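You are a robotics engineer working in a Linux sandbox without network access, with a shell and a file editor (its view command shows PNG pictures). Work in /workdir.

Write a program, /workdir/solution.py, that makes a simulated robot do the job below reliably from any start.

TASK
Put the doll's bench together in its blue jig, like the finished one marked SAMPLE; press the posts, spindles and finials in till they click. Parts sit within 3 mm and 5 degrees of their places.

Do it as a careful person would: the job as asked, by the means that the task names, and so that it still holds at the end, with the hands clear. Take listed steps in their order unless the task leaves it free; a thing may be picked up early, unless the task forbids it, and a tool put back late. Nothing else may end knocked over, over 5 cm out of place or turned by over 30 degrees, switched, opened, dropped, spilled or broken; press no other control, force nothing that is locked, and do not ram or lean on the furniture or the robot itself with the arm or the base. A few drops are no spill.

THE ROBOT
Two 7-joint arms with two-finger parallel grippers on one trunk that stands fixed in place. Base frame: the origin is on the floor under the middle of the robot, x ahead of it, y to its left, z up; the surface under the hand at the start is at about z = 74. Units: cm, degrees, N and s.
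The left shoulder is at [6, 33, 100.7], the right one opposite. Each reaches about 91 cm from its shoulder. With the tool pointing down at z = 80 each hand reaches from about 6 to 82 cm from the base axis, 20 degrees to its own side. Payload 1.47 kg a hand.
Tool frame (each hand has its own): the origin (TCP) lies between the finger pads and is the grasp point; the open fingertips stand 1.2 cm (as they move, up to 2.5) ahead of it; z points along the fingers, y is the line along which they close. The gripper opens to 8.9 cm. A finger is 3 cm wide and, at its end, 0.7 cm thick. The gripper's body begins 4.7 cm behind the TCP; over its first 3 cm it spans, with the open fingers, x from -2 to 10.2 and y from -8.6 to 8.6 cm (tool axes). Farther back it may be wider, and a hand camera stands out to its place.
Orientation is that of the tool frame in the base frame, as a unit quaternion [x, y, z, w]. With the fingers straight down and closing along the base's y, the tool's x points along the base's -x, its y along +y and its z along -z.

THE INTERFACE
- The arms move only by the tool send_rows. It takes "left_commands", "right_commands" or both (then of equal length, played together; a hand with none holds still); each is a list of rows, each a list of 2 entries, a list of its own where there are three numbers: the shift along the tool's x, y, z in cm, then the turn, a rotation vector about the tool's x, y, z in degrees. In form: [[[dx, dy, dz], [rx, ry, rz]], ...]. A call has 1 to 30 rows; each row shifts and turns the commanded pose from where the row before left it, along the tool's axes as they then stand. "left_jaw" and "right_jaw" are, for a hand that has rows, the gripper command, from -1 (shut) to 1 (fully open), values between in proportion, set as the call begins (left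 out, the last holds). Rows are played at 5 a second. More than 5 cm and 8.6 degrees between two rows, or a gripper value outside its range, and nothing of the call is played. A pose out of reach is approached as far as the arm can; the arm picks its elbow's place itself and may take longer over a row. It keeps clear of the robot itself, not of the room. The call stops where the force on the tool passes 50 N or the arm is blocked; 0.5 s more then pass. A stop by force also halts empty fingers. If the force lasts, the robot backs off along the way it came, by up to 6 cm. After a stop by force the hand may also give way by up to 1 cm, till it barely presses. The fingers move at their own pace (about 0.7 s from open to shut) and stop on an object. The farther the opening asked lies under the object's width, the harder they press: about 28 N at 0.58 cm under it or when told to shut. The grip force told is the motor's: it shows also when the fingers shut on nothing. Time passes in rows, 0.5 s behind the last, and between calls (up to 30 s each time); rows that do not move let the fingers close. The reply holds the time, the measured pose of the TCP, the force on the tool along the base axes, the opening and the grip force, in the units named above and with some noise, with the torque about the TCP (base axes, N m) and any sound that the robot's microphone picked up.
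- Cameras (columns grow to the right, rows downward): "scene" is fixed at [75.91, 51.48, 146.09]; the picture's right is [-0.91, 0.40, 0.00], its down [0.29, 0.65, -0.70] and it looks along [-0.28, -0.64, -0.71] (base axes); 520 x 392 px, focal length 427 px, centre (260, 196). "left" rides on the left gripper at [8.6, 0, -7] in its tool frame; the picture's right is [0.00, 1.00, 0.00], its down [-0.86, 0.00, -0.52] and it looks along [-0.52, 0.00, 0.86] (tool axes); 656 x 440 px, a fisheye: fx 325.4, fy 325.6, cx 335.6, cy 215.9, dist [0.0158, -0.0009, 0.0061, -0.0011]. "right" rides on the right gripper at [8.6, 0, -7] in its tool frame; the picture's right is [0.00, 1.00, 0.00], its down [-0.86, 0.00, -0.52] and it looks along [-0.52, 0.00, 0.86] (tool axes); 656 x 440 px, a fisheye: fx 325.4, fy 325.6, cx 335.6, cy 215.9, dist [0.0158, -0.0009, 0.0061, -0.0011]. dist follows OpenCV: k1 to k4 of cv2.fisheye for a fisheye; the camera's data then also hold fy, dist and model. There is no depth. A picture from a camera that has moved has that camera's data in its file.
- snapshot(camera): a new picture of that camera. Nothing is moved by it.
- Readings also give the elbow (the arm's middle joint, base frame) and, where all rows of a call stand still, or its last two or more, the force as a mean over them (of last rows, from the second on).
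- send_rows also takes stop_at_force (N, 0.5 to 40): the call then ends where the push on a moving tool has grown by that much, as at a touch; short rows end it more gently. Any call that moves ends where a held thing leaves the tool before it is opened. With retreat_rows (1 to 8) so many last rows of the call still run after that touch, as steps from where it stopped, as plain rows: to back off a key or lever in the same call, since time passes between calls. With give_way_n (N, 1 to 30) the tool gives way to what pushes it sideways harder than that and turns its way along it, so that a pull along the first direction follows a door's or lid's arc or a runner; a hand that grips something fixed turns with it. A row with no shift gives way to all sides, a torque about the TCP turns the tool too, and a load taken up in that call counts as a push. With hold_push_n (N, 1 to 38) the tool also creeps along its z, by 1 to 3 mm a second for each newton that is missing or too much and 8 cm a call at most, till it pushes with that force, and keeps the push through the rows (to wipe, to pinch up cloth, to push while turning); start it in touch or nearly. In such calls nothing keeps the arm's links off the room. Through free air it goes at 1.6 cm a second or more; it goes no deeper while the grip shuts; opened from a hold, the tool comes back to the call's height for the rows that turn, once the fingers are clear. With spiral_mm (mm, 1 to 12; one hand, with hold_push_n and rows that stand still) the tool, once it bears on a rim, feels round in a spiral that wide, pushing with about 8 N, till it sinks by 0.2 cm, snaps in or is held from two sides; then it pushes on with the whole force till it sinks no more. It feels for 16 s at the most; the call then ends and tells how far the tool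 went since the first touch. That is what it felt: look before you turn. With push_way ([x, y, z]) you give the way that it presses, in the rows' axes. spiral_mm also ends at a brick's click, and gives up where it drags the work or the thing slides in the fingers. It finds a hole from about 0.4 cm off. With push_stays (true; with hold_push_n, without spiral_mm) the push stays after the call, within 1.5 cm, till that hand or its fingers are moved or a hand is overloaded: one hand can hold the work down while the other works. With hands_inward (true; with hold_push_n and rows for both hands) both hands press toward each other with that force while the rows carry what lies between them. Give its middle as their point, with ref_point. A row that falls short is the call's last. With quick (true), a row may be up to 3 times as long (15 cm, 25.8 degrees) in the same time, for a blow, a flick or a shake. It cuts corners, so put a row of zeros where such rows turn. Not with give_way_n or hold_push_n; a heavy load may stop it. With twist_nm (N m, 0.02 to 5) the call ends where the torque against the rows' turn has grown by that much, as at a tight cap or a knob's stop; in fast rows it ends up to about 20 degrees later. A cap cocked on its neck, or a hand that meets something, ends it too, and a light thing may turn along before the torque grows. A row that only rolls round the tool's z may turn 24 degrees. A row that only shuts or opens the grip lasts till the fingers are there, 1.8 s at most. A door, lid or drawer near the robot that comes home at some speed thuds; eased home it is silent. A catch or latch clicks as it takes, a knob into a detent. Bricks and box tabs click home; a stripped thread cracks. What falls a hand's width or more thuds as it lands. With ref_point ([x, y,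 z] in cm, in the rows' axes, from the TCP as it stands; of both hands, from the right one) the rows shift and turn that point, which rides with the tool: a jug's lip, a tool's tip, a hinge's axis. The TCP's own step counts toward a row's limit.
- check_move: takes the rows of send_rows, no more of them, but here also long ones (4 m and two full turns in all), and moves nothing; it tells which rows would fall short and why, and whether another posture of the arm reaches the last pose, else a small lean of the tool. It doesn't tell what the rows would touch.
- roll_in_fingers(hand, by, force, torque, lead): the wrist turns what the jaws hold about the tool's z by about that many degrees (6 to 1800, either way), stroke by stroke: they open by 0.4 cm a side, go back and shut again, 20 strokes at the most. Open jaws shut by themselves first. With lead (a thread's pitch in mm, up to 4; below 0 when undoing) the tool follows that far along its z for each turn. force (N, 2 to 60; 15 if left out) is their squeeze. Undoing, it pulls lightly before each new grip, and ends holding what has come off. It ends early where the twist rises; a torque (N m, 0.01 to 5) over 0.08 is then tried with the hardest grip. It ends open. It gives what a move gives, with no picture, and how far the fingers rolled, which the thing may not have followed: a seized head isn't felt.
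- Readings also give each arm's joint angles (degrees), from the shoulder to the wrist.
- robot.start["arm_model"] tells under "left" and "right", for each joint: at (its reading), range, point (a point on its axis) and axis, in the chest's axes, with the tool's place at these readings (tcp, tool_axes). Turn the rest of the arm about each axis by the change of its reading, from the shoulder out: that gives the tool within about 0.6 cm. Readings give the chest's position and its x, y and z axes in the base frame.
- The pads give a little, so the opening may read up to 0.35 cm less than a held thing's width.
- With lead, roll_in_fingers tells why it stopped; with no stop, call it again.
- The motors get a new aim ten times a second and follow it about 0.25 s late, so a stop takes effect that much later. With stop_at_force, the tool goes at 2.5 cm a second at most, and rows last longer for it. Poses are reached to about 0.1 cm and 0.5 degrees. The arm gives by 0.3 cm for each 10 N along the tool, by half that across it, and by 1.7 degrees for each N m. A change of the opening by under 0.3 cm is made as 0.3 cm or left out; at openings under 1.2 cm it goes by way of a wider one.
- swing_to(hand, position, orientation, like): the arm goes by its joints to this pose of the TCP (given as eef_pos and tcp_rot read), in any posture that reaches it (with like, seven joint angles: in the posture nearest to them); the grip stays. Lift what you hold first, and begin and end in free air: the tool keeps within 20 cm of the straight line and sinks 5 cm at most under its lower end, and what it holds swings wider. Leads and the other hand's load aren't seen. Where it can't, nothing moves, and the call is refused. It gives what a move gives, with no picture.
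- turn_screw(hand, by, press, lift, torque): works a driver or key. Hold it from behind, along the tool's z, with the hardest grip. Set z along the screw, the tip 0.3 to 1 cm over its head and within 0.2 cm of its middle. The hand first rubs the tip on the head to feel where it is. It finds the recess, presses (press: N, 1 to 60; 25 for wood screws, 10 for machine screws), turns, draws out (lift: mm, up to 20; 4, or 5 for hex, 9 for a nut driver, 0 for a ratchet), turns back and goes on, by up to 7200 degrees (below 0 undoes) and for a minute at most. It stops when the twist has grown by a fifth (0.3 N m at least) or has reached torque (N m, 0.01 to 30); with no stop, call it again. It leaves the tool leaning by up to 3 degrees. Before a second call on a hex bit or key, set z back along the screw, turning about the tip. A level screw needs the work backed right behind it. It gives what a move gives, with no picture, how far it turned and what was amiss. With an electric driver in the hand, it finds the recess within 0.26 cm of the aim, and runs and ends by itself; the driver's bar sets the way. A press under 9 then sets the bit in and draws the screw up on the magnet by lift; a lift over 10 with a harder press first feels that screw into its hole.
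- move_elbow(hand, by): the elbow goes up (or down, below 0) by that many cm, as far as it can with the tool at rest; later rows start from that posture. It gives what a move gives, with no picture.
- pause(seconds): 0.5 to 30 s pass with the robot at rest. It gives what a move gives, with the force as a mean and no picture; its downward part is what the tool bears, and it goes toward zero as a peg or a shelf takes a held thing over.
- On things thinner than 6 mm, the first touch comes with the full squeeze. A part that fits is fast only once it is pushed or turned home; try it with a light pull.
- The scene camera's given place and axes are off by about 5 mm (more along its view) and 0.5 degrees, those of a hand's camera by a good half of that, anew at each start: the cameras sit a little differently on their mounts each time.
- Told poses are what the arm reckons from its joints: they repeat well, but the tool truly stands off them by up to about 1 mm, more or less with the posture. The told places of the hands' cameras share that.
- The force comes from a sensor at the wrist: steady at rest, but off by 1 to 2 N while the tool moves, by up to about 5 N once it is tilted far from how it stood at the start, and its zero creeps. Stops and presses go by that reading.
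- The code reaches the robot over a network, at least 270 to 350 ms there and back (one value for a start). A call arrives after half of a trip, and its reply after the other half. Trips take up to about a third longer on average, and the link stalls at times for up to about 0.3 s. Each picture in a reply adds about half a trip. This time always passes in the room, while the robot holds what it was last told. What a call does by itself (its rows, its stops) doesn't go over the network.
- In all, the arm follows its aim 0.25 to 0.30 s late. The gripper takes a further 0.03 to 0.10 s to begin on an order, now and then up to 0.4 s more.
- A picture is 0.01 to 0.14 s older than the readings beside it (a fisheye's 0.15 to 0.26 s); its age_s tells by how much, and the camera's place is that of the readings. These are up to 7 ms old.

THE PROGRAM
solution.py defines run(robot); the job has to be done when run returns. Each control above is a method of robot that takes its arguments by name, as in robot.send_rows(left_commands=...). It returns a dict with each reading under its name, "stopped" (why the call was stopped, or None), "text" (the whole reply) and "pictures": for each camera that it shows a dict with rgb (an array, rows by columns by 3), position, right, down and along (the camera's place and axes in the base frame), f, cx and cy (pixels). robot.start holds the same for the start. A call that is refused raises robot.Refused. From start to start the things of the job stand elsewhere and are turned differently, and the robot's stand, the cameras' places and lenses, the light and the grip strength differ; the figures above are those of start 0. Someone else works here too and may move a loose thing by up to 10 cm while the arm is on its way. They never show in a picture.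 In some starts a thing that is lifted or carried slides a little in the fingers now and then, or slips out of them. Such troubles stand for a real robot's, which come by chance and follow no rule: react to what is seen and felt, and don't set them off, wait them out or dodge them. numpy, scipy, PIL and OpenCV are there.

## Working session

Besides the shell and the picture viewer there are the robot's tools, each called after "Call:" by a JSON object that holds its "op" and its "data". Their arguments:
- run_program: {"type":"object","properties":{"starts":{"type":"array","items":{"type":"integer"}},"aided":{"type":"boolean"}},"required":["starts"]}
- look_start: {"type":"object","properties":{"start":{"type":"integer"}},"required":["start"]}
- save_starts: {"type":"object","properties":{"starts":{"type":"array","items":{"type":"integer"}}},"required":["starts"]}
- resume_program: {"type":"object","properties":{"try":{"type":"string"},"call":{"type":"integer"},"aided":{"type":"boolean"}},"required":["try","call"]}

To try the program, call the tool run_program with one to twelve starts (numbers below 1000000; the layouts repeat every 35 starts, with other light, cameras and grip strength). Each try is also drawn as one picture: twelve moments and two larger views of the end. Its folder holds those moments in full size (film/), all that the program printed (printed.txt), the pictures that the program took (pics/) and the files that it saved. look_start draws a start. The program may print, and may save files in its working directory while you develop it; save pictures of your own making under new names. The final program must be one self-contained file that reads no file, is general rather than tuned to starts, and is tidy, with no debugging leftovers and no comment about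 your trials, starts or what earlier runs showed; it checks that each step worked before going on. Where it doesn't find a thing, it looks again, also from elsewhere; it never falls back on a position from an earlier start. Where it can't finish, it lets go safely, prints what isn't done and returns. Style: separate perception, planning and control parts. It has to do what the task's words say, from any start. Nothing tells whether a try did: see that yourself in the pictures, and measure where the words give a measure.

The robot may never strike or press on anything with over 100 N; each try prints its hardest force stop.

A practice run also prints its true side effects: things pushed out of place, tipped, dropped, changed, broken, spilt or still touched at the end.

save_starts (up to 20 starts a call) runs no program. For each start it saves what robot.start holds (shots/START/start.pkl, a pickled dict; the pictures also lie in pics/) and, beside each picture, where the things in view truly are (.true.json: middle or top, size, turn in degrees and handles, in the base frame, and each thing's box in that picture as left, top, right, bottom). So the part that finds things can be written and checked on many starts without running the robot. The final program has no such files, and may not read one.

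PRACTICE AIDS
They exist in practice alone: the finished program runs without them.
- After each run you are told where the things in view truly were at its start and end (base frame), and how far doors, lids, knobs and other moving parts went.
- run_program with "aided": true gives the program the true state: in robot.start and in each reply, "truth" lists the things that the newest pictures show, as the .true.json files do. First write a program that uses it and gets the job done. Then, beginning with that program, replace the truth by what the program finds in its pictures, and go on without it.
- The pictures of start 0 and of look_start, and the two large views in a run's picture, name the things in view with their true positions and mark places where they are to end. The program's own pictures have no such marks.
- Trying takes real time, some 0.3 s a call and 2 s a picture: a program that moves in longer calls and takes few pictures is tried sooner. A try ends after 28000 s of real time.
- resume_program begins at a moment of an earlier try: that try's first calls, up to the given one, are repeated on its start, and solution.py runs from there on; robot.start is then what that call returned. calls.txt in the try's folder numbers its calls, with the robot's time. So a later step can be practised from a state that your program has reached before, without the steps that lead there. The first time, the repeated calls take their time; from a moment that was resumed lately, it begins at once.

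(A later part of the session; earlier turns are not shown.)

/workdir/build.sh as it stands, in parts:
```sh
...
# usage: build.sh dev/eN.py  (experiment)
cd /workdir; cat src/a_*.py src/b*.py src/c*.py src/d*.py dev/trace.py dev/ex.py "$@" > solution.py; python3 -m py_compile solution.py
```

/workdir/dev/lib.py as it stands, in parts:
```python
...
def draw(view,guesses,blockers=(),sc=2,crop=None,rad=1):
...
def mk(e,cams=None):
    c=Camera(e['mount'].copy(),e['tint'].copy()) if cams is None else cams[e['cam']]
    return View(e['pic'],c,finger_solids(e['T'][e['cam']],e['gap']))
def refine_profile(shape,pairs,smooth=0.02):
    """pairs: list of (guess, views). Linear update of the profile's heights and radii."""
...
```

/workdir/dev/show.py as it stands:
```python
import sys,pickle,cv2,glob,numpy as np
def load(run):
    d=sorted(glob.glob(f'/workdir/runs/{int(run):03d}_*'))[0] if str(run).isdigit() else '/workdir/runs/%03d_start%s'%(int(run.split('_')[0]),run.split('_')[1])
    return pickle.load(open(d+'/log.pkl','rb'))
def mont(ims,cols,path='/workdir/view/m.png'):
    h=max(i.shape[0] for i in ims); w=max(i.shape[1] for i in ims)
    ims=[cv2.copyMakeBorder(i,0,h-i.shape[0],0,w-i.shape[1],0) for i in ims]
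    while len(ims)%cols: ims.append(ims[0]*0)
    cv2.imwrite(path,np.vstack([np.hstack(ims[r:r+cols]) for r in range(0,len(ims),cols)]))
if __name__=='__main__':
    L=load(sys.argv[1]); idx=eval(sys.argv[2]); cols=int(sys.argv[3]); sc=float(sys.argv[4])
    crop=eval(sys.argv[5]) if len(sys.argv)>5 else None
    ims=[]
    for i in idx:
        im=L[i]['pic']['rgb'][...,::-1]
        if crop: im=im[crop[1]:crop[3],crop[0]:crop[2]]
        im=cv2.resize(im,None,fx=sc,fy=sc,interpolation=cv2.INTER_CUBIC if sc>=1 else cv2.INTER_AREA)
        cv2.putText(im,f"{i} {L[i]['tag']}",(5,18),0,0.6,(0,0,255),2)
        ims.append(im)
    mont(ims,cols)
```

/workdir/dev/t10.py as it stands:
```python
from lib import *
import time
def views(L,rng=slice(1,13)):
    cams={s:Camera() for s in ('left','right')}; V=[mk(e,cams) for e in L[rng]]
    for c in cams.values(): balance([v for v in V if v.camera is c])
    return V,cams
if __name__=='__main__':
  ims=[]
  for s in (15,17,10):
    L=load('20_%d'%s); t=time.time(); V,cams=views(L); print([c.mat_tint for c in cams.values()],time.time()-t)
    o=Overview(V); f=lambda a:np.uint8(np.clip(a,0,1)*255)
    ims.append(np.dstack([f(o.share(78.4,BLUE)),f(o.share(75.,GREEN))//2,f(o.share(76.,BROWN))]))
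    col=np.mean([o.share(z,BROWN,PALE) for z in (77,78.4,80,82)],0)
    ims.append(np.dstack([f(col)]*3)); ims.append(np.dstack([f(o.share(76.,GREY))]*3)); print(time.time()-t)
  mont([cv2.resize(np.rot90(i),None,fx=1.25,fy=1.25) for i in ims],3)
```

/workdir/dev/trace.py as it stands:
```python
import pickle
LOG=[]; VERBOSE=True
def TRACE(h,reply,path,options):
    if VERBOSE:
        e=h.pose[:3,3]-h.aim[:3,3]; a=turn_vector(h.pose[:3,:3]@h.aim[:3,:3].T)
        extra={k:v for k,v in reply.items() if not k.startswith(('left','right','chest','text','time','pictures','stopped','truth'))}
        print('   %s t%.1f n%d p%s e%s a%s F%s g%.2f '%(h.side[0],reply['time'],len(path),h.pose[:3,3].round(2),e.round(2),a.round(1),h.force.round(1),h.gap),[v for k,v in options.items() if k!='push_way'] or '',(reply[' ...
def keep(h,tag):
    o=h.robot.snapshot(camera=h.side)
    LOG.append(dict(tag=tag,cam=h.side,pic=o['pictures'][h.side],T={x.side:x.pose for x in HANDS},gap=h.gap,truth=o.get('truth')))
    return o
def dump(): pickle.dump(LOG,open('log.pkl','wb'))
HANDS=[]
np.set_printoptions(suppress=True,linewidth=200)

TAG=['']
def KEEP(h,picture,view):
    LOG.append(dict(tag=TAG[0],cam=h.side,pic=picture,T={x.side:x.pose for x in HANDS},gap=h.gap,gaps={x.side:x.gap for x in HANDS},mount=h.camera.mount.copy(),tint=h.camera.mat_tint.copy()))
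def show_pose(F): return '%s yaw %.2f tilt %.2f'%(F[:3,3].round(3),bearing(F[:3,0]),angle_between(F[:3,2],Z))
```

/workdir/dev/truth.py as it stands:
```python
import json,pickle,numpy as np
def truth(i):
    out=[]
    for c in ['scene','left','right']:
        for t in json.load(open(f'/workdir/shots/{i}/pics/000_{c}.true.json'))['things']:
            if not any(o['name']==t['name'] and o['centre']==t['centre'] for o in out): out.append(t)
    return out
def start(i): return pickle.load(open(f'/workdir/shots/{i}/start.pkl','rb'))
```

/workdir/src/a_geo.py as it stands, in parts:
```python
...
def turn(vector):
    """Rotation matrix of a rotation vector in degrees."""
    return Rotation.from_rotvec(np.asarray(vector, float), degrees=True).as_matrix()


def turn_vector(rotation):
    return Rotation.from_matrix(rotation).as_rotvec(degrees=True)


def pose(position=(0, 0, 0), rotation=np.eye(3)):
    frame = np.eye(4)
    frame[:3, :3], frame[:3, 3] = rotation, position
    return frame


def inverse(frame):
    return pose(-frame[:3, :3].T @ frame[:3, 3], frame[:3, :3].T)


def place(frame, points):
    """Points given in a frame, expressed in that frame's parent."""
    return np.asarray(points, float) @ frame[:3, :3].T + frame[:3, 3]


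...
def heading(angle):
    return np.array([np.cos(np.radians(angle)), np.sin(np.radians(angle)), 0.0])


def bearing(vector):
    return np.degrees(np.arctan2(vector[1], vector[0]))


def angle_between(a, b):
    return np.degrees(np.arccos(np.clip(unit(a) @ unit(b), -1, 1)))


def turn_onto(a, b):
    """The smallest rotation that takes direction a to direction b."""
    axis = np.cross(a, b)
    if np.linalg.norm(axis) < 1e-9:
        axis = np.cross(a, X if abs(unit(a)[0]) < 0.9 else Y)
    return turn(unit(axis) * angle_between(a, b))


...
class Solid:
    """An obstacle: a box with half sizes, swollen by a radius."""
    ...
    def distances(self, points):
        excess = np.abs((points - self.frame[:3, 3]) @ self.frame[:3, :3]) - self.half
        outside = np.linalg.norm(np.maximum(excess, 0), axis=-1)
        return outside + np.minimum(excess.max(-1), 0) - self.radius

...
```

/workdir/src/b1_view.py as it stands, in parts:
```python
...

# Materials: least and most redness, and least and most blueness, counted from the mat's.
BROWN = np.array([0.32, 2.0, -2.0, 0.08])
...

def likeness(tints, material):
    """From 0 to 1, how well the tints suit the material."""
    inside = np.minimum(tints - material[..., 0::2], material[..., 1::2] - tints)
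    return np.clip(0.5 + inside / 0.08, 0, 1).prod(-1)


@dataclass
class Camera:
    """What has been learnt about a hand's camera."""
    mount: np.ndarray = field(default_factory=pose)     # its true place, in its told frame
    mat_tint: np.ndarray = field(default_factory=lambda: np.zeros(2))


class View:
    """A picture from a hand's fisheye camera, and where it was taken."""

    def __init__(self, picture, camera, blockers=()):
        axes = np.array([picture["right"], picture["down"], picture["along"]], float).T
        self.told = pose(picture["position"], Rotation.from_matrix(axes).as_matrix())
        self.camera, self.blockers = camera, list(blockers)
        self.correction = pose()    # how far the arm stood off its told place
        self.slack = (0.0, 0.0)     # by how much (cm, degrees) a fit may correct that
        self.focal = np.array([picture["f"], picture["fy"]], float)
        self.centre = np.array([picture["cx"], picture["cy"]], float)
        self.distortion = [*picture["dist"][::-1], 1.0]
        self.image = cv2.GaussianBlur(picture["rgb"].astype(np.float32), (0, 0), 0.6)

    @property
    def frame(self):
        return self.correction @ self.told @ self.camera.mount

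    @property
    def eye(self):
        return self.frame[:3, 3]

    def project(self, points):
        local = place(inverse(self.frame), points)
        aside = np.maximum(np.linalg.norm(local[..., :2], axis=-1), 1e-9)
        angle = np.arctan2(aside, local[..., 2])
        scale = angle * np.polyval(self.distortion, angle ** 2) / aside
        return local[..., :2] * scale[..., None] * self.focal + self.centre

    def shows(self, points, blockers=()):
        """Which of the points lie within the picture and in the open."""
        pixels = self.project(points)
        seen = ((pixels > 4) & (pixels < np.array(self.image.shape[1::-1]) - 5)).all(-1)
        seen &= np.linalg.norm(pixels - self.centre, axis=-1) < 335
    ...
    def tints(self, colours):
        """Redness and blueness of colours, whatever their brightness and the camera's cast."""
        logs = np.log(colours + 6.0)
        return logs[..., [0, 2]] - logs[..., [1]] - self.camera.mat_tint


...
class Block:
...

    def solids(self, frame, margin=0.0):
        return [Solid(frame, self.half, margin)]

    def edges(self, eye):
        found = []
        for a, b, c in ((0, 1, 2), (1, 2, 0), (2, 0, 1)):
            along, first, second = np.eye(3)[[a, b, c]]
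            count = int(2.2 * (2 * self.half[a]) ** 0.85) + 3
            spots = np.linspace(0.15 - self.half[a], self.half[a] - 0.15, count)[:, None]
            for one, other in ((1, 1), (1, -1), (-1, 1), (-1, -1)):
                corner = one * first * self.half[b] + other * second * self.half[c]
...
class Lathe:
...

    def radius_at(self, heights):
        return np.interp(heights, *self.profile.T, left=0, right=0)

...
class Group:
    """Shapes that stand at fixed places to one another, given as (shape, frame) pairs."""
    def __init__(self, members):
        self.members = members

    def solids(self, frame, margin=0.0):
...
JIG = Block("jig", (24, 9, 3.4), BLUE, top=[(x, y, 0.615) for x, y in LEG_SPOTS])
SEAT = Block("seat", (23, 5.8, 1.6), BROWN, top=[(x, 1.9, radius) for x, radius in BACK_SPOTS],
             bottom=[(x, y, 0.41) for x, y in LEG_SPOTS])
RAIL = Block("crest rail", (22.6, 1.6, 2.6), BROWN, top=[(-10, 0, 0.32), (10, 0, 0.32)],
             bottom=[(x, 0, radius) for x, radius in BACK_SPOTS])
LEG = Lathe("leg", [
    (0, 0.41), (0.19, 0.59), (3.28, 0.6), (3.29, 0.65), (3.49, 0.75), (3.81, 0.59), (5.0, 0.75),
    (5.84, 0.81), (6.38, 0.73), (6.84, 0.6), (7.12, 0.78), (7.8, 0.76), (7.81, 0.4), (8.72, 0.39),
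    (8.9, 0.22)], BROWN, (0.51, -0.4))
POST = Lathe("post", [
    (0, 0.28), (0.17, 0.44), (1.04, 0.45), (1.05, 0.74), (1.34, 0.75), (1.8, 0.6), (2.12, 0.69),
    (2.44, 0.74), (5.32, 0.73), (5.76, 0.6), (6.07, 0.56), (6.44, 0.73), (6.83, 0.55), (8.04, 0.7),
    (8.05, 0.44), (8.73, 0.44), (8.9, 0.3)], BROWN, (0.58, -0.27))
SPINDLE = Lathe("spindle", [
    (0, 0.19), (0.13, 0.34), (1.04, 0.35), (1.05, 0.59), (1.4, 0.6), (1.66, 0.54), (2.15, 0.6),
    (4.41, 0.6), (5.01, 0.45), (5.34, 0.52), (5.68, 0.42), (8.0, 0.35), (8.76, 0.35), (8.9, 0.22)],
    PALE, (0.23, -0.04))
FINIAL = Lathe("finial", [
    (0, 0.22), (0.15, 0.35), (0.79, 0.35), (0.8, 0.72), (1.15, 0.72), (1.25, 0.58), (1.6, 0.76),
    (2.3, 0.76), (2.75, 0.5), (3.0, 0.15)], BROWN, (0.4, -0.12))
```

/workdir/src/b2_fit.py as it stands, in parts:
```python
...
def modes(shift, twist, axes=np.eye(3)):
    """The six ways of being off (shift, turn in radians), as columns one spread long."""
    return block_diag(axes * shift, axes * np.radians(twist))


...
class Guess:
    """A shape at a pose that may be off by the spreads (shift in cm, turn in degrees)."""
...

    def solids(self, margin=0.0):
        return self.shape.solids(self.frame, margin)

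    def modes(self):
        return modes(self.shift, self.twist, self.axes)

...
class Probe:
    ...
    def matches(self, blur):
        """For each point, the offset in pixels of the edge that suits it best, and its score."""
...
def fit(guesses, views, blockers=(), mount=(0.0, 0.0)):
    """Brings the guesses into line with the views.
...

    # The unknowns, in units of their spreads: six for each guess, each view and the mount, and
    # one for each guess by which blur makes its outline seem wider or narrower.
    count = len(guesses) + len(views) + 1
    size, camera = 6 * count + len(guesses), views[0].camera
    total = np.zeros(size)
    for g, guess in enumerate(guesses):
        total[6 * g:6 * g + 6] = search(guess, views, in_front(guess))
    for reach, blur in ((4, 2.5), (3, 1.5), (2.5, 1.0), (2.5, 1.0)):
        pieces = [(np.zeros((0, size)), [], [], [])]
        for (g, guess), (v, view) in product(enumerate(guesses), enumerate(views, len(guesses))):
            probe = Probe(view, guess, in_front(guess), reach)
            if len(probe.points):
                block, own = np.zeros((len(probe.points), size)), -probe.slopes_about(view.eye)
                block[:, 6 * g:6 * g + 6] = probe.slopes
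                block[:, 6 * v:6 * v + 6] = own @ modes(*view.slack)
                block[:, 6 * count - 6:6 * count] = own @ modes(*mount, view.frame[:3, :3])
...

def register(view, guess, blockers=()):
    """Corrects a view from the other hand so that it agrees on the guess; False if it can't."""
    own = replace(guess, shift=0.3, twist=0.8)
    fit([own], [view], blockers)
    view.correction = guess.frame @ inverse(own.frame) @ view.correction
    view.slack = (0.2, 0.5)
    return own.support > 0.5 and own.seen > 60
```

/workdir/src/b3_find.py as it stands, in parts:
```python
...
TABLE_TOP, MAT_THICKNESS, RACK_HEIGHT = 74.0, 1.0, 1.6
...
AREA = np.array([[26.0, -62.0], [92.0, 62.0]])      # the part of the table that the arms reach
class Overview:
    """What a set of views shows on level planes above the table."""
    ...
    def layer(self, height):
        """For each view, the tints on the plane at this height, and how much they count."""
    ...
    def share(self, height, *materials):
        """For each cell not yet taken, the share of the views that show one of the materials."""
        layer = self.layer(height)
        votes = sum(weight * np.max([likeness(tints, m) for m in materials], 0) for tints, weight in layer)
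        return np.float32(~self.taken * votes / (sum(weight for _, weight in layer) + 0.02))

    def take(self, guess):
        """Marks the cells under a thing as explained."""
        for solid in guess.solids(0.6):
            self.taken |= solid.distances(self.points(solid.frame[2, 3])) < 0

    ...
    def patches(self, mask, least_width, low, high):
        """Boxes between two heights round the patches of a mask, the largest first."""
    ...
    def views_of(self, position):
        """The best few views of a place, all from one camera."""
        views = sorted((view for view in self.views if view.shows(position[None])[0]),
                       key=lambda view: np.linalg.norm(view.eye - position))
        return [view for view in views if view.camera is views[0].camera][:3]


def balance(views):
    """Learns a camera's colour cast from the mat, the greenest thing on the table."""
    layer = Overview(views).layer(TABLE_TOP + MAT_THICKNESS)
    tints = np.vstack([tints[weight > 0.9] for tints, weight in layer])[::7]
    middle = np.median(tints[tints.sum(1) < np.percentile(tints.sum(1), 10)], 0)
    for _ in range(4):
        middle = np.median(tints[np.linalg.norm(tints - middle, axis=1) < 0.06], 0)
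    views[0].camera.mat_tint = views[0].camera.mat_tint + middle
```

View /workdir/view/m.png

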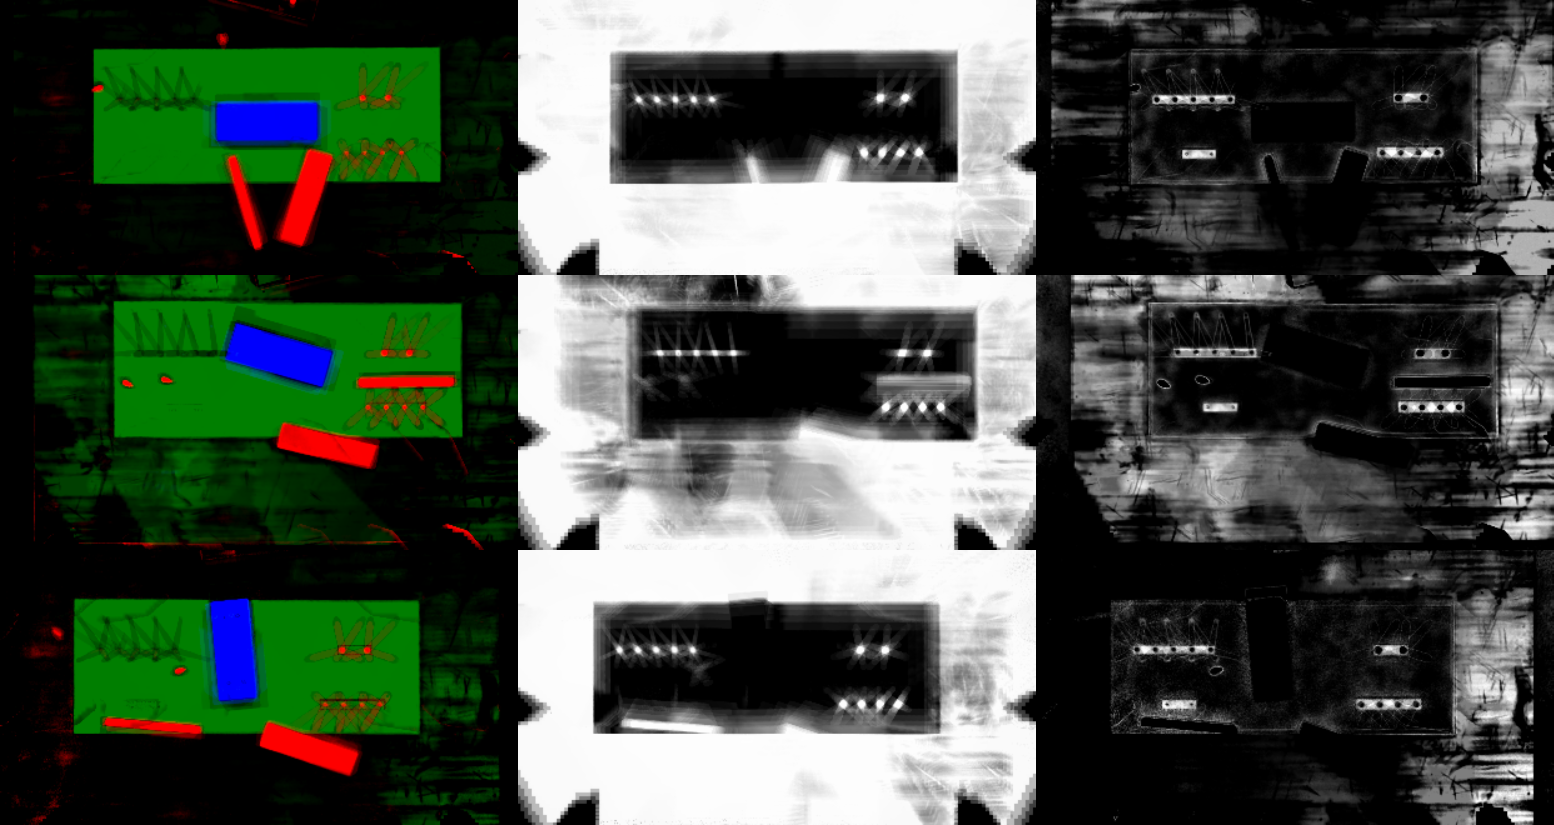

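```bash
cd /workdir && python3 - <<'E'
s=open('src/b1_view.py').read()
a=s.index('# Materials:'); b=s.index('def likeness')
s=s[:a]+'''# Materials: least and most warmth (red over blue), and least and most pinkness (both over green),
# counted from the tint of the mat.
BROWN = np.array([0.39, 3.0, -0.3, 1.0])
PALE = np.array([0.14, 0.8, -0.1, 0.5])
BLUE = np.array([-3.0, -0.13, -0.1, 1.0])
GREEN = np.array([-0.15, 0.12, -0.2, 0.16])
GREY = np.array([-0.1, 0.14, 0.05, 0.3])


'''+s[b:]
s=s.replace("inside / 0.08","inside / 0.1")
s=s.replace('''        """Redness and blueness of colours, whatever their brightness and the camera's cast."""
        logs = np.log(colours + 6.0)
        return logs[..., [0, 2]] - logs[..., [1]] - self.camera.mat_tint
''','''        """Warmth and pinkness of colours, whatever their brightness and the camera's cast."""
        tints = np.log(colours + 6.0) @ np.float32([[1, 1], [0, -2], [-1, 1]]) - self.camera.mat_tint
        return np.where(colours[..., :1] > 238, np.maximum(tints, [0.25, 0.1]), tints)  # glare: wood
''')
s=s.replace("(0.51, -0.4))","(0.91, 0.11))").replace("(0.58, -0.27))","(0.85, 0.31))").replace("(0.23, -0.04))","(0.27, 0.19))").replace("(0.4, -0.12))","(0.52, 0.28))")
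s=s.replace('''    def solids(self, frame, margin=0.0):
        return [Solid(frame, self.half, margin)]
''','''    def solids(self, frame, margin=0.0):
        return [Solid(frame, self.half, margin)]

    def lies(self):
        """The ways in which it may lie along x: (rotation, length, width, height)."""
        length, width, height = 2 * self.half
        ways = [(turn(Z * yaw) @ turn(X * roll), length, width, height)
                for roll in (0, 180) for yaw in ((0, 180) if self.top[:, 1].sum() else (0,))]
        return ways + [(turn(X * roll), length, height, width) for roll in (90, -90) if height > width]
''')
s=s.replace('''    def radius_at(self''','''    def lies(self):
        return [(turn(Y * tilt), self.length, 2 * self.radius, 2 * self.radius) for tilt in (90, -90)]

    def radius_at(self''')
open('src/b1_view.py','w').write(s)
s=open('src/b2_fit.py').read()
s=s.replace('''    def solids(self, margin=0.0):
        return self.shape.solids(self.frame, margin)
''','''    @property
    def middle(self):
        return place(self.frame, self.shape.middle)

    @property
    def evidence(self):
        return (self.support - 0.4) * self.seen

    def solids(self, margin=0.0):
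        return self.shape.solids(self.frame, margin)
''')
open('src/b2_fit.py','w').write(s)
s=open('src/b1_view.py').read()
s=s.replace('''        self.members = members
''','''        self.members, self.middle = members, np.zeros(3)
''')
open('src/b1_view.py','w').write(s)
s=open('src/b3_find.py').read()
s=s.replace('''    middle = np.median(tints[tints.sum(1) < np.percentile(tints.sum(1), 10)], 0)
    for _ in range(4):
        middle = np.median(tints[np.linalg.norm(tints - middle, axis=1) < 0.06], 0)
''','''    middle = np.median(tints[tints[:, 1] < np.percentile(tints[:, 1], 10)], 0)
    for _ in range(4):
        middle = np.median(tints[np.linalg.norm(tints - middle, axis=1) < 0.09], 0)
''')
s=s.replace('''    layer = Overview(views).layer(TABLE_TOP + MAT_THICKNESS)
    tints = np.vstack([tints[weight > 0.9] for tints, weight in layer])[::7]
''','''    points = Overview(views).points(TABLE_TOP)[::3, ::3].reshape(-1, 3)
    colours = np.vstack([view.colours(view.project(points[view.shows(points)])) for view in views])
    tints = views[0].tints(colours[(colours[:, 1] > 50) & (colours[:, 0] < 200)])
''')
s+='''

@dataclass
class Room:
    """What lies under and round the parts."""
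    mat: Solid
    racks: list

    @property
    def mat_top(self):
        return self.mat.frame[2, 3] + self.mat.half[2]

    def floor(self, points):
        """Height of the mat or the table under the points."""
        level = np.asarray(points) * [1, 1, 0] + Z * self.mat.frame[2, 3]
        return self.mat_top - MAT_THICKNESS * (self.mat.distances(level) > 0)

    def solids(self):
        table = Solid(pose([70, 0, self.mat_top - MAT_THICKNESS - 5]), np.array([50, 100, 5]))
        unseen = Solid(pose([AREA[1, 0] + 22, 0, self.mat_top]), np.array([20, 100, 24]))
        return [table, unseen, self.mat, *self.racks]


def lying_guesses(shape, position, yaw, floor):
    """The ways in which a shape may lie at this place, on a floor that may have a step."""
    frame = pose([*position[:2], 0], turn(Z * yaw))
    for rotation, length, width, height in shape.lies():
        spots = np.array(list(product(*np.linspace(-0.5, 0.5, 9) * [[length], [width]], [0])))
        plane = np.linalg.lstsq(spots + Z, floor(place(frame, spots)), rcond=None)[0]
        slope = turn_onto(Z, [-plane[0], -plane[1] * isinstance(shape, Block), 1])
        rest = frame @ pose(Z * (plane[2] + height / 2), slope)
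        stepped = abs(plane[0]) + abs(plane[1]) > 1e-3
        twist = [7 if stepped else 1.5, 2 if stepped else 1, 45 / length + 1]
        yield Guess(shape, rest @ pose(rotation @ -shape.middle, rotation), [0.4, 0.3, 0.2], twist,
                    rest[:3, :3], shape.middle)


def best_of(guesses, views, blockers=()):
    """Fits rival guesses, and returns the one that the views bear out best."""
    guesses = list(guesses)
    for guess in guesses:
        fit([guess], views, blockers)
    return max(guesses, key=lambda guess: guess.evidence)


def kinds_of_rod(points, views):
    """The kind of rod whose colour shows at these points."""
    tints = [view.tints(view.colours(view.project(points))) for view in views]
    tint = np.median(np.vstack(tints), 0)
    return min((LEG, POST, SPINDLE), key=lambda rod: np.linalg.norm(rod.tint - tint))


def find_jig(overview, assembly, last=None):
    """The jig with what has been built on it, or None; it has turned by less than 90 degrees."""
    height = TABLE_TOP + MAT_THICKNESS + JIG.half[2]
    shares = overview.share(height + JIG.half[2], BLUE)
    for position, yaw in overview.matches(shares, *2 * JIG.half[:2], 0.15):
        back = X if last is None else last[:3, 1]
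        frame = pose([*position, height], turn(Z * (yaw + 180 * (heading(yaw + 90) @ back < 0))))
        guess = Guess(assembly, frame, [0.5, 0.5, 0.3], [0.5, 0.5, 2])
        fit([guess], overview.views_of(frame[:3, 3]))
        if guess.support > 0.35:
            return guess
    return None


def find_things(overview, bench):
    """The room and the loose parts."""
    mat_top, loose = bench.frame[2, 3] - JIG.half[2], []
    green = np.uint8(overview.share(mat_top, GREEN, BLUE) > 0.6)
    green = cv2.morphologyEx(cv2.medianBlur(green, 7), cv2.MORPH_CLOSE, np.ones((21, 21)))
    room = Room(next(overview.patches(green, 5, mat_top - 3, mat_top)), [])

    def admit(guesses, least):
        guesses = list(guesses)
        views = overview.views_of(guesses[0].middle)
        if views:
            known = [solid for thing in loose + [bench] for solid in thing.solids()]
            guess = best_of(guesses, views, known)
            NOTE(guess, guesses)
            if guess.support > least and guess.seen > 25:
                loose.append(guess)
                overview.take(guess)

    def find_lying(height, floor):
        shares = overview.share(height + 0.5, BROWN, PALE)
        for position, yaw in overview.matches(shares, LEG.length, 1.2, 0.5):
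            yield position, yaw, floor
        shares = overview.share(height + 0.5, BROWN)
        for position, yaw in overview.matches(shares, LEG.length, 1.2, 0.5):
            yield position, yaw, floor

    overview.take(bench)
    for block in (SEAT, RAIL):
        shares = overview.share(mat_top + block.half[2] + 0.4, BROWN)
        for position, yaw in overview.matches(shares, *2 * block.half[:2], 0.5):
            admit(lying_guesses(block, position, yaw, room.floor), 0.5)
    before = overview.taken.copy()
    heights = mat_top + np.array([2.0, 3.4, 5.0, 7.0])
    shares = np.min([overview.share(height, BROWN, PALE) for height in heights], 0)
    for position, _ in overview.matches(shares, 0.9, 0.9, 0.3):
        foot = np.array([*position, mat_top + 0.1])
        rod = kinds_of_rod(foot + np.linspace(2, 7, 6)[:, None] * Z, overview.views_of(foot + 4 * Z))
        admit([Guess(rod, pose(foot), [0.25, 0.25, 0.1], 0.7)], 0.3)
    stands = overview.taken & ~before
    for height, floor in ((mat_top + 0.4, room.floor),):
        for materials in ([BROWN], [BROWN, PALE]):
            shares = overview.share(height, *materials)
            for position, yaw in overview.matches(shares, LEG.length, 1.2, 0.6):
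                points = [*position, height] + np.linspace(-3, 3, 7)[:, None] * heading(yaw)
                rod = kinds_of_rod(points, overview.views_of(points[3]))
                admit(lying_guesses(rod, position, yaw, floor), 0.4)
        for position, yaw in overview.matches(overview.share(height, BROWN), 2.2, 1.2, 0.35):
            admit((guess for skew in (-30, 0, 30, 90)
                   for guess in lying_guesses(FINIAL, position, yaw + skew, floor)), 0.4)
    inland = room.mat.distances(overview.points(mat_top - 1.5)) < -1.2
    grey = (overview.share(mat_top + 1.0, GREY) > 0.45) & inland | stands
    room.racks = list(overview.patches(grey, 1.3, mat_top, mat_top + RACK_HEIGHT))
    return room, loose
'''
open('src/b3_find.py','w').write(s)
open('dev/trace.py','a').write('''
def NOTE(*a): pass
''')
E
cat > dev/t11.py <<'E'
from lib import *
from t10 import views
import time,lib,sys
N={'doll bench leg':'leg','doll bench seat':'seat','crest rail':'crest rail','pale back spindle':'spindle','thick back post':'post','acorn finial':'finial'}
def note(g,G):
    if g.support<0.6 and VERB: print('     ',g.shape.name,g.middle.round(1),[(round(x.support,2),x.seen) for x in G])
lib.NOTE=note; VERB=len(sys.argv)>1
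for s in (15,16,17,10,12,28):
    L=load('20_%d'%s); t=time.time(); V,cams=views(L); T=L[0]['truth']
    b=find_jig(Overview(V),Group([(JIG,pose())])); out='%d jig %s %.2f'%(s,show_pose(b.frame),b.support)
    for side in ('right','left'):
        C=[mk(e,cams) for e in L[13:] if e['cam']==side]
        for v in C: v.slack=(0.04,0.1)
        for k in range(2): fit([b],C,mount=(0.3,0.4))
        out+=' %.2f'%b.support
    room,loose=find_things(Overview(V),b); print(out,'t%.0f'%(time.time()-t),'mat',room.mat.frame[:2,3].round(1),(2*room.mat.half[:2]).round(1),'racks',[(2*r.half[:2]).round(1).tolist() for r in room.racks])
    row=[]
    for t in T:
        if t['name'] not in N: continue
        g=min(loose,key=lambda g:np.linalg.norm(g.middle-t['centre'])); e=np.linalg.norm(g.middle-t['centre'])
        row.append('%s%s e%.2f s%.2f'%(t['name'].split()[-1][:4],'' if g.shape.name==N[t['name']] and e<1 else '!!!',e,g.support))
        if 'seat' in t['name'] or 'rail' in t['name']: row[-1]+=' y%.0f/%.0f t%.0f/%.0f'%(bearing(g.frame[:3,0]),t['yaw'],angle_between(g.frame[:3,2],Z),t['tilt'])
        if 'fini' in t['name']: row[-1]+=' y%.0f/%.0f'%(bearing(g.frame[:3,2]),t['yaw'])
    print('  ',len(loose),' | '.join(row))
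E
cd dev; python3 t11.py v
```

```text
      seat [43.3 -3.4 75.1] [(np.float64(0.03), 621), (np.float64(0.02), 600), (np.float64(0.04), 481), (np.float64(0.05), 481)]
      spindle [27.8 52.9 79.5] [(np.float64(0.0), 90)]
      spindle [47.4  8.3 79.5] [(np.float64(0.24), 307)]
      spindle [47.6 -2.3 79.4] [(np.float64(0.28), 371)]
      spindle [47.5 -6.4 79.4] [(np.float64(0.09), 325)]
      spindle [47.4 16.6 79.5] [(np.float64(0.15), 402)]
      finial [92.8  8.4 75. ] [(np.float64(0.5), 105), (np.float64(0.24), 119), (np.float64(0.21), 124), (np.float64(0.23), 119), (np.float64(0.24), 126), (np.float64(0.19), 118), (np.float64(0.29), 110), (np.float64(0.2), 108)]
      finial [57.2 31.6 75.7] [(np.float64(0.0), 92), (np.float64(0.0), 96), (np.float64(0.0), 95), (np.float64(0.0), 103), (np.float64(0.0), 77), (np.float64(0.0), 86), (np.float64(0.0), 115), (np.float64(0.0), 111)]
      finial [92.  -4.  74.7] [(np.float64(0.22), 123), (np.float64(0.13), 116), (np.float64(0.22), 109), (np.float64(0.19), 103), (np.float64(0.21), 104), (np.float64(0.22), 100), (np.float64(0.11), 106), (np.float64(0.2), 111)]
      finial [90.3  5.6 74.6] [(np.float64(0.27), 156), (np.float64(0.31), 150), (np.float64(0.25), 142), (np.float64(0.31), 127), (np.float64(0.19), 152), (np.float64(0.17), 146), (np.float64(0.24), 144), (np.float64(0.18), 162)]
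      finial [38.3 -3.5 74.7] [(np.float64(0.0), 214), (np.float64(0.03), 214), (np.float64(0.03), 201), (np.float64(0.01), 204), (np.float64(0.05), 186), (np.float64(0.03), 159), (np.float64(0.03), 165), (np.float64(0.07), 153)]
15 jig [62.754  1.963 76.558] yaw -90.33 tilt 0.22 0.87 0.94 0.92 t11 mat [64.2  2.3] [83.4 32.4] racks [[15.9, 3.0], [19.8, 2.1], [8.7, 2.7], [5.1, 2.1]]
   16 leg e0.05 s0.77 | leg e0.07 s0.77 | leg e0.10 s0.77 | leg e0.09 s0.74 | seat e0.08 s0.96 y-162/-162 t4/4 | rail e0.08 s0.99 y163/164 t4/4 | spin e0.11 s0.75 | spin e0.08 s0.90 | spin e0.06 s0.88 | spin e0.04 s0.85 | spin e0.06 s0.85 | post e0.07 s0.96 | post e0.16 s0.91 | fini e0.23 s0.78 y71/-116 | fini e0.04 s0.98 y-8/-98
      seat [82.6 -7.1 75. ] [(np.float64(0.15), 581), (np.float64(0.19), 528), (np.float64(0.24), 422), (np.float64(0.24), 422)]
      spindle [ 80.4 -16.4  79.6] [(np.float64(0.14), 414)]
      spindle [47.5 37.7 79.6] [(np.float64(0.27), 303)]
      spindle [ 27.8 -53.9  79.5] [(np.float64(0.0), 95)]
      spindle [47.5 12.6 79.5] [(np.float64(0.21), 345)]
      spindle [54.7 57.4 79.5] [(np.float64(0.0), 115)]
      spindle [ 80.6 -11.5  75.2] [(np.float64(0.47), 454), (np.float64(0.38), 450)]
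      finial [92.7  6.6 75.1] [(np.float64(0.36), 97), (np.float64(0.34), 95), (np.float64(0.17), 115), (np.float64(0.21), 110), (np.float64(0.18), 116), (np.float64(0.16), 110), (np.float64(0.2), 89), (np.float64(0.21), 95)]
      finial [ 31.8 -53.3  74.6] [(np.float64(0.0), 78), (np.float64(0.0), 78), (np.float64(0.0), 80), (np.float64(0.0), 82), (np.float64(0.0), 80), (np.float64(0.12), 82), (np.float64(0.01), 82), (np.float64(0.02), 84)]
      finial [52.4 28.3 75.7] [(np.float64(0.0), 190), (np.float64(0.0), 188), (np.float64(0.0), 148), (np.float64(0.0), 155), (np.float64(0.0), 152), (np.float64(0.0), 150), (np.float64(0.0), 180), (np.float64(0.0), 181)]
16 jig [62.762  2.135 77.243] yaw -89.98 tilt 0.11 0.97 0.95 0.93 t11 mat [64.2  2.3] [83.4 32.4] racks [[19.8, 2.1], [15.9, 3.0], [8.7, 2.4], [5.7, 2.1]]
   16 leg e0.20 s0.74 | leg e0.19 s0.77 | leg e0.17 s0.72 | leg e0.20 s0.74 | seat e0.22 s0.94 y89/89 t15/16 | rail e0.07 s0.80 y80/80 t90/90 | spin e0.07 s0.95 | spin e0.09 s0.88 | spin e0.06 s0.88 | spin e0.07 s0.92 | spin e0.06 s0.89 | post e0.14 s0.94 | post e0.15 s0.89 | fini e0.11 s0.84 y160/-22 | fini e0.08 s0.96 y159/-112
      spindle [54.  19.5 79.5] [(np.float64(0.05), 343)]
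      spindle [51.3 28.9 79.5] [(np.float64(0.28), 366)]
      spindle [32.3 57.4 79.5] [(np.float64(0.0), 106)]
      finial [64.  38.2 75.7] [(np.float64(0.0), 123), (np.float64(0.0), 117), (np.float64(0.0), 115), (np.float64(0.0), 131), (np.float64(0.0), 125), (np.float64(0.01), 115), (np.float64(0.01), 191), (np.float64(0.0), 189)]
      finial [64.1 32.5 75.7] [(np.float64(0.0), 118), (np.float64(0.03), 109), (np.float64(0.0), 126), (np.float64(0.0), 123), (np.float64(0.0), 172), (np.float64(0.0), 171), (np.float64(0.02), 108), (np.float64(0.0), 130)]
      finial [67.4 35.6 75.5] [(np.float64(0.03), 145), (np.float64(0.04), 140), (np.float64(0.05), 133), (np.float64(0.02), 185), (np.float64(0.02), 180), (np.float64(0.03), 143), (np.float64(0.01), 155), (np.float64(0.0), 120)]
      finial [56.2 38.2 75.7] [(np.float64(0.0), 182), (np.float64(0.01), 182), (np.float64(0.01), 168), (np.float64(0.05), 174), (np.float64(0.0), 181), (np.float64(0.0), 179), (np.float64(0.0), 184), (np.float64(0.0), 172)]
      finial [92.   6.7 74.8] [(np.float64(0.21), 140), (np.float64(0.17), 121), (np.float64(0.21), 129), (np.float64(0.29), 120), (np.float64(0.27), 133), (np.float64(0.13), 146), (np.float64(0.15), 164), (np.float64(0.21), 136)]
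      finial [ 33.1 -53.8  74.7] [(np.float64(0.1), 82), (np.float64(0.2), 80), (np.float64(0.2), 80), (np.float64(0.17), 82), (np.float64(0.18), 80), (np.float64(0.15), 82), (np.float64(0.1), 82), (np.float64(0.17), 84)]
17 jig [72.565  4.808 76.237] yaw -74.06 tilt 0.20 0.94 0.95 0.99 t12 mat [69.4  7.3] [83.1 32.4] racks [[15.9, 2.4], [11.7, 2.1], [8.4, 2.4], [5.4, 2.1], [3.3, 2.1], [2.4, 2.4]]
   15 leg e0.08 s0.78 | leg e0.08 s0.80 | leg e0.08 s0.77 | leg e0.08 s0.80 | seat e0.10 s0.99 y103/103 t8/8 | rail e0.09 s0.96 y89/-91 t0/0 | spin e0.04 s0.96 | spin e0.04 s0.96 | spin e0.06 s0.90 | spin e0.04 s0.93 | spin e0.02 s0.83 | post e0.08 s0.94 | post e0.11 s0.93 | fini e0.08 s0.90 y-66/113 | fini e0.07 s0.85 y-76/104
      spindle [27.2 53.2 79.6] [(np.float64(0.01), 83)]
      spindle [47.3 14.1 79.5] [(np.float64(0.2), 366)]
      spindle [ 27.7 -53.2  79.6] [(np.float64(0.01), 114)]
      spindle [47.4 -0.2 79.5] [(np.float64(0.1), 377)]
      spindle [80.3 -1.8 79.5] [(np.float64(0.19), 124)]
      spindle [47.4 18.1 75. ] [(np.float64(0.2), 417), (np.float64(0.36), 402)]
      finial [ 67.5 -54.3  74.8] [(np.float64(0.0), 234), (np.float64(0.0), 236), (np.float64(0.0), 238), (np.float64(0.0), 238), (np.float64(0.0), 226), (np.float64(0.0), 230), (np.float64(0.0), 240), (np.float64(0.0), 240)]
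      finial [ 27.1 -52.   74.8] [(np.float64(0.0), 62), (np.float64(0.03), 62), (np.float64(0.0), 54), (np.float64(0.0), 51), (np.float64(0.0), 47), (np.float64(0.0), 40), (np.float64(0.0), 57), (np.float64(0.0), 51)]
      finial [92.4 -6.3 74.8] [(np.float64(0.25), 130), (np.float64(0.29), 112), (np.float64(0.28), 120), (np.float64(0.31), 113), (np.float64(0.28), 134), (np.float64(0.25), 115), (np.float64(0.16), 128), (np.float64(0.18), 126)]
      finial [ 30.5 -49.8  74.8] [(np.float64(0.0), 66), (np.float64(0.0), 66), (np.float64(0.0), 69), (np.float64(0.0), 67), (np.float64(0.0), 80), (np.float64(0.0), 82), (np.float64(0.0), 76), (np.float64(0.0), 78)]
      finial [ 47.  -18.7  74.8] [(np.float64(0.12), 161), (np.float64(0.12), 160), (np.float64(0.11), 158), (np.float64(0.12), 160), (np.float64(0.05), 160), (np.float64(0.04), 163), (np.float64(0.12), 136), (np.float64(0.07), 122)]
      finial [ 42.3 -46.6  74.8] [(np.float64(0.01), 154), (np.float64(0.01), 156), (np.float64(0.0), 152), (np.float64(0.0), 152), (np.float64(0.0), 154), (np.float64(0.01), 150), (np.float64(0.0), 156), (np.float64(0.0), 148)]
      finial [ 51.4 -45.7  74.8] [(np.float64(0.2), 76), (np.float64(0.11), 76), (np.float64(0.18), 76), (np.float64(0.17), 72), (np.float64(0.11), 70), (np.float64(0.22), 72), (np.float64(0.2), 80), (np.float64(0.12), 84)]
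      finial [ 67.6 -50.5  74.7] [(np.float64(0.0), 220), (np.float64(0.0), 220), (np.float64(0.0), 244), (np.float64(0.0), 240), (np.float64(0.0), 238), (np.float64(0.0), 238), (np.float64(0.0), 228), (np.float64(0.0), 234)]
10 jig [67.883 -6.012 76.786] yaw -5.08 tilt 0.39 0.94 0.55 0.95 t13 mat [64.6 -2.8] [82.8 32.4] racks [[19.8, 2.4], [15.9, 2.7], [8.4, 2.7], [6.9, 2.4]]
   15 leg e0.11 s0.72 | leg e0.14 s0.76 | leg e0.11 s0.73 | leg e0.08 s0.76 | seat e0.08 s0.93 y-71/-71 t6/6 | rail e0.24 s0.89 y95/-85 t0/0 | spin e0.18 s0.79 | spin e0.17 s0.83 | spin e0.19 s0.79 | spin e0.15 s0.79 | spin e0.16 s0.81 | post e0.06 s0.90 | post e0.06 s0.92 | fini e0.35 s0.92 y129/38 | fini e0.27 s0.81 y-106/73
      seat [88.  -7.8 75. ] [(np.float64(0.13), 412), (np.float64(0.11), 408), (np.float64(0.1), 320), (np.float64(0.1), 321)]
      spindle [91.7  1.1 79.6] [(np.float64(0.16), 152)]
      spindle [91.8 -1.4 79.6] [(np.float64(0.15), 152)]
      post [ 85.4 -17.4  79.6] [(np.float64(0.14), 329)]
      spindle [27.1 53.7 79.6] [(np.float64(0.09), 93)]
      spindle [ 55.7 -57.2  79.6] [(np.float64(0.0), 93)]
      spindle [ 85.6 -11.8  75.1] [(np.float64(0.51), 410), (np.float64(0.41), 397)]
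      spindle [91.3 -2.7 74.6] [(np.float64(0.12), 104), (np.float64(0.1), 109)]
      finial [ 66.1 -22.7  75.8] [(np.float64(0.36), 234), (np.float64(0.45), 230), (np.float64(0.27), 220), (np.float64(0.46), 214), (np.float64(0.18), 240), (np.float64(0.45), 215), (np.float64(0.25), 244), (np.float64(0.31), 240)]
      finial [ 40.9 -21.1  74.8] [(np.float64(0.04), 163), (np.float64(0.0), 189), (np.float64(0.02), 212), (np.float64(0.02), 215), (np.float64(0.02), 197), (np.float64(0.02), 197), (np.float64(0.01), 150), (np.float64(0.03), 141)]
      finial [ 51.3 -19.7  74.9] [(np.float64(0.28), 171), (np.float64(0.18), 166), (np.float64(0.34), 179), (np.float64(0.15), 200), (np.float64(0.17), 181), (np.float64(0.15), 205), (np.float64(0.24), 154), (np.float64(0.2), 150)]
      finial [ 32.3 -54.2  74.8] [(np.float64(0.0), 80), (np.float64(0.0), 82), (np.float64(0.0), 82), (np.float64(0.0), 84), (np.float64(0.0), 72), (np.float64(0.0), 72), (np.float64(0.0), 84), (np.float64(0.0), 80)]
      finial [72.9 12.6 75.7] [(np.float64(0.04), 165), (np.float64(0.06), 164), (np.float64(0.0), 152), (np.float64(0.0), 148), (np.float64(0.04), 159), (np.float64(0.02), 175), (np.float64(0.03), 186), (np.float64(0.06), 188)]
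      finial [73.  17.3 75.8] [(np.float64(0.11), 110), (np.float64(0.2), 126), (np.float64(0.06), 95), (np.float64(0.05), 82), (np.float64(0.13), 92), (np.float64(0.15), 102), (np.float64(0.06), 148), (np.float64(0.15), 168)]
12 jig [67.486 -7.936 77.011] yaw -90.25 tilt 0.27 0.76 1.00 0.99 t17 mat [69.4 -7.7] [83.1 32.4] racks [[16.2, 2.7], [8.4, 2.7], [6.9, 2.4], [6.6, 2.4], [5.1, 2.1], [3.9, 2.4]]
   16 leg e0.16 s0.78 | leg e0.17 s0.82 | leg e0.19 s0.79 | leg e0.15 s0.76 | seat e0.11 s0.93 y9/9 t4/3 | rail e0.06 s0.98 y82/-98 t0/0 | spin e0.07 s0.84 | spin e0.08 s0.81 | spin e0.08 s0.93 | spin e0.10 s0.89 | spin e0.11 s0.77 | post e0.10 s0.94 | post e0.10 s0.92 | fini e0.10 s0.46 y-100/80 | fini e0.17 s0.64 y96/-84
      seat [ 81.3 -14.8  75.4] [(np.float64(0.08), 661), (np.float64(0.06), 676), (np.float64(0.1), 539), (np.float64(0.1), 540)]
      spindle [ 80.1 -17.1  79.5] [(np.float64(0.2), 416)]
      spindle [ 27.7 -53.2  79.5] [(np.float64(0.02), 88)]
      spindle [47.3 18.1 79.5] [(np.float64(0.23), 364)]
      spindle [ 27.4 -42.2  79.5] [(np.float64(0.0), 136)]
      spindle [47.3 -7.1 79.5] [(np.float64(0.12), 351)]
      spindle [ 82.2 -20.9  74.7] [(np.float64(0.35), 373), (np.float64(0.4), 440)]
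      finial [ 53.4 -10.4  75.7] [(np.float64(0.59), 228), (np.float64(0.38), 220), (np.float64(0.57), 228), (np.float64(0.31), 228), (np.float64(0.39), 240), (np.float64(0.25), 236), (np.float64(0.28), 240), (np.float64(0.39), 236)]
      finial [56.9 38.2 75.7] [(np.float64(0.0), 79), (np.float64(0.0), 79), (np.float64(0.0), 98), (np.float64(0.0), 100), (np.float64(0.0), 92), (np.float64(0.0), 101), (np.float64(0.0), 130), (np.float64(0.0), 128)]
      finial [91.8 -5.1 74.8] [(np.float64(0.27), 147), (np.float64(0.23), 147), (np.float64(0.18), 142), (np.float64(0.15), 150), (np.float64(0.2), 147), (np.float64(0.16), 153), (np.float64(0.07), 121), (np.float64(0.15), 124)]
      finial [ 31.4 -48.8  74.7] [(np.float64(0.0), 80), (np.float64(0.0), 70), (np.float64(0.0), 69), (np.float64(0.0), 69), (np.float64(0.0), 80), (np.float64(0.0), 82), (np.float64(0.0), 76), (np.float64(0.0), 80)]
      finial [56.9 32.5 75.7] [(np.float64(0.0), 97), (np.float64(0.0), 103), (np.float64(0.0), 107), (np.float64(0.0), 119), (np.float64(0.0), 102), (np.float64(0.0), 108), (np.float64(0.0), 115), (np.float64(0.0), 109)]
      finial [ 67.8 -44.3  74.7] [(np.float64(0.0), 226), (np.float64(0.0), 230), (np.float64(0.0), 234), (np.float64(0.0), 236), (np.float64(0.0), 242), (np.float64(0.0), 240), (np.float64(0.0), 222), (np.float64(0.0), 224)]
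      finial [52.7 40.9 75.7] [(np.float64(0.0), 74), (np.float64(0.0), 72), (np.float64(0.0), 72), (np.float64(0.0), 76), (np.float64(0.0), 78), (np.float64(0.0), 76), (np.float64(0.0), 107), (np.float64(0.0), 105)]
      finial [90.3  7.3 74.9] [(np.float64(0.18), 160), (np.float64(0.16), 154), (np.float64(0.27), 146), (np.float64(0.19), 144), (np.float64(0.27), 146), (np.float64(0.15), 154), (np.float64(0.19), 144), (np.float64(0.17), 152)]
      finial [ 39.2 -53.   74.8] [(np.float64(0.0), 82), (np.float64(0.0), 82), (np.float64(0.15), 82), (np.float64(0.15), 84), (np.float64(0.0), 72), (np.float64(0.0), 76), (np.float64(0.0), 78), (np.float64(0.0), 80)]
      finial [ 85.4 -20.1  74.7] [(np.float64(0.04), 105), (np.float64(0.0), 116), (np.float64(0.0), 111), (np.float64(0.03), 97), (np.float64(0.01), 102), (np.float64(0.04), 101), (np.float64(0.0), 90), (np.float64(0.08), 83)]
      finial [ 84.1 -23.8  75. ] [(np.float64(0.01), 220), (np.float64(0.05), 228), (np.float64(0.34), 180), (np.float64(0.21), 204), (np.float64(0.1), 213), (np.float64(0.3), 161), (np.float64(0.03), 177), (np.float64(0.01), 202)]
28 jig [62.225  6.831 76.723] yaw -90.07 tilt 0.26 0.98 0.97 0.95 t15 mat [64.4  7.3] [83.1 32.1] racks [[16.2, 3.0], [19.8, 2.1], [8.4, 2.7], [5.7, 2.1]]
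   15 leg e0.17 s0.71 | leg e0.07 s0.74 | leg e0.10 s0.75 | leg e0.12 s0.80 | seat e0.08 s0.96 y-91/-91 t15/15 | rail e0.07 s0.94 y115/-65 t9/10 | spin e0.03 s0.87 | spin e0.06 s0.94 | spin e0.08 s0.90 | spin e0.08 s0.83 | spin e0.02 s0.90 | post e0.03 s0.91 | post e0.03 s0.89 | fini e0.05 s0.59 y61/-118 | fini e0.21 s0.65 y-176/-170
```

```bash
cd /workdir && python3 - <<'E'
s=open('src/b2_fit.py').read()
s=s.replace('''    for reach, blur in ((4, 2.5)''','''    for v, view in enumerate(views, len(guesses)):
        shift = view.eye - place(inverse(view.correction), view.eye)
        so_far = [*shift, *np.radians(turn_vector(view.correction[:3, :3]))]
        total[6 * v:6 * v + 6] = np.linalg.pinv(modes(*view.slack)) @ so_far
    for reach, blur in ((4, 2.5)''')
a=s.index('def register')
s=s[:a]+'''def register(view, guess, slack, blockers=()):
    """Corrects a view so that it agrees on the guess; False if it doesn't bear the guess out."""
    own = replace(guess, shift=0.4, twist=1.0, axes=np.eye(3))
    fit([own], [view], blockers)
    view.correction = guess.frame @ inverse(own.frame) @ view.correction
    view.slack = slack
    return own.support > 0.5 and own.seen > 60


def calibrate(guess, views):
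    """Finds how a camera sits on its hand, from views of one thing at different angles."""
    views = [view for view in views if register(view, guess, (0.04, 0.1))]
    if len(views) < 3:
        return False
    for _ in range(2):
        fit([guess], views, mount=(0.3, 0.4))
    return guess.support > 0.7
'''
open('src/b2_fit.py','w').write(s)
E
cat > dev/t12.py <<'E'
from lib import *
from t10 import views
pairs=[]; ims=[]
for s in (15,16,17,10,12,28):
    L=load('20_%d'%s); V,cams=views(L); T=L[0]['truth']
    b=find_jig(Overview(V),Group([(JIG,pose())])); out=str(s)
    for side in ('left','right'):
        C=[mk(e,cams) for e in L[13:] if e['cam']==side]
        ok=calibrate(b,C); out+=' %s %s %.2f %s'%(ok,show_pose(b.frame),b.support,cams[side].mount[:3,3].round(2))
    print(out); mt=b.frame[2,3]-1.7
    for t in T:
        if 'finial' in t['name']:
            c=np.array(t['centre']); W=sorted([v for v in C+V[6:] if v.shows(c[None],b.solids())[0]],key=lambda v:np.linalg.norm(v.eye-c))[:4]
            g=best_of([g for y in range(0,180,30) for g in lying_guesses(FINIAL,c,y,lambda p:np.full(len(p),mt-(c[2]<75)))],W)
            pairs.append((g,W))
for it in range(5):
    refine_profile(FINIAL,[p for p in pairs if p[0].support>0.55])
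    for g,W in pairs: fit([g],W)
print(FINIAL.profile.round(2).tolist(),[(round(float(g.support),2),round(angle_between(g.frame[:3,2],Z))) for g,W in pairs])
mont([draw(W[0],[g],sc=6,crop=(300,300),rad=1) for g,W in pairs],6)
E
cd dev; python3 t12.py
```

```text
15 True [62.489  1.949 76.609] yaw -89.94 tilt 0.07 0.92 [ 0.04  0.31 -0.07] True [62.483  1.992 76.68 ] yaw -90.12 tilt 0.04 0.94 [ 0.03 -0.14 -0.06]
16 True [62.606  1.962 76.687] yaw -90.02 tilt 0.17 0.93 [ 0.22 -0.15  0.5 ] True [62.507  1.92  76.715] yaw -90.20 tilt 0.05 0.95 [-0.22 -0.17 -0.39]
17 True [72.497  4.628 76.672] yaw -74.04 tilt 0.07 0.99 [ 0.24 -0.15 -0.43] True [72.504  4.694 76.662] yaw -74.04 tilt 0.10 0.95 [-0.09 -0.02  0.25]
10 True [68.105 -6.316 76.692] yaw -5.34 tilt 0.13 0.95 [-0.2  -0.03 -0.36] True [68.209 -6.26  76.76 ] yaw -5.21 tilt 0.21 0.99 [0.47 0.13 0.08]
12 True [67.576 -7.956 76.719] yaw -89.96 tilt 0.12 0.99 [0.02 0.07 0.08] True [67.473 -8.005 76.701] yaw -90.05 tilt 0.08 1.00 [ 0.07 -0.07  0.29]
28 True [62.515  6.991 76.69 ] yaw -89.92 tilt 0.04 0.95 [-0.45  0.04  0.02] True [62.471  6.971 76.691] yaw -90.11 tilt 0.04 0.97 [ 0.06 -0.03 -0.43]
rms 0.63 0.62 2933
rms 0.62 0.62 2930
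rms 0.63 0.62 3031
rms 0.62 0.62 3050
rms 0.59 0.59 3014
[[0.0, 0.2], [0.15, 0.35], [0.79, 0.35], [0.79, 0.68], [1.04, 0.68], [1.18, 0.64], [1.54, 0.76], [2.3, 0.75], [2.8, 0.5], [3.0, 0.14]] [(0.87, 89), (1.0, 90), (0.83, 90), (0.99, 90), (0.91, 89), (0.93, 90), (0.98, 90), (0.83, 90), (0.44, 90), (0.71, 88), (0.81, 90), (0.84, 90)]
```

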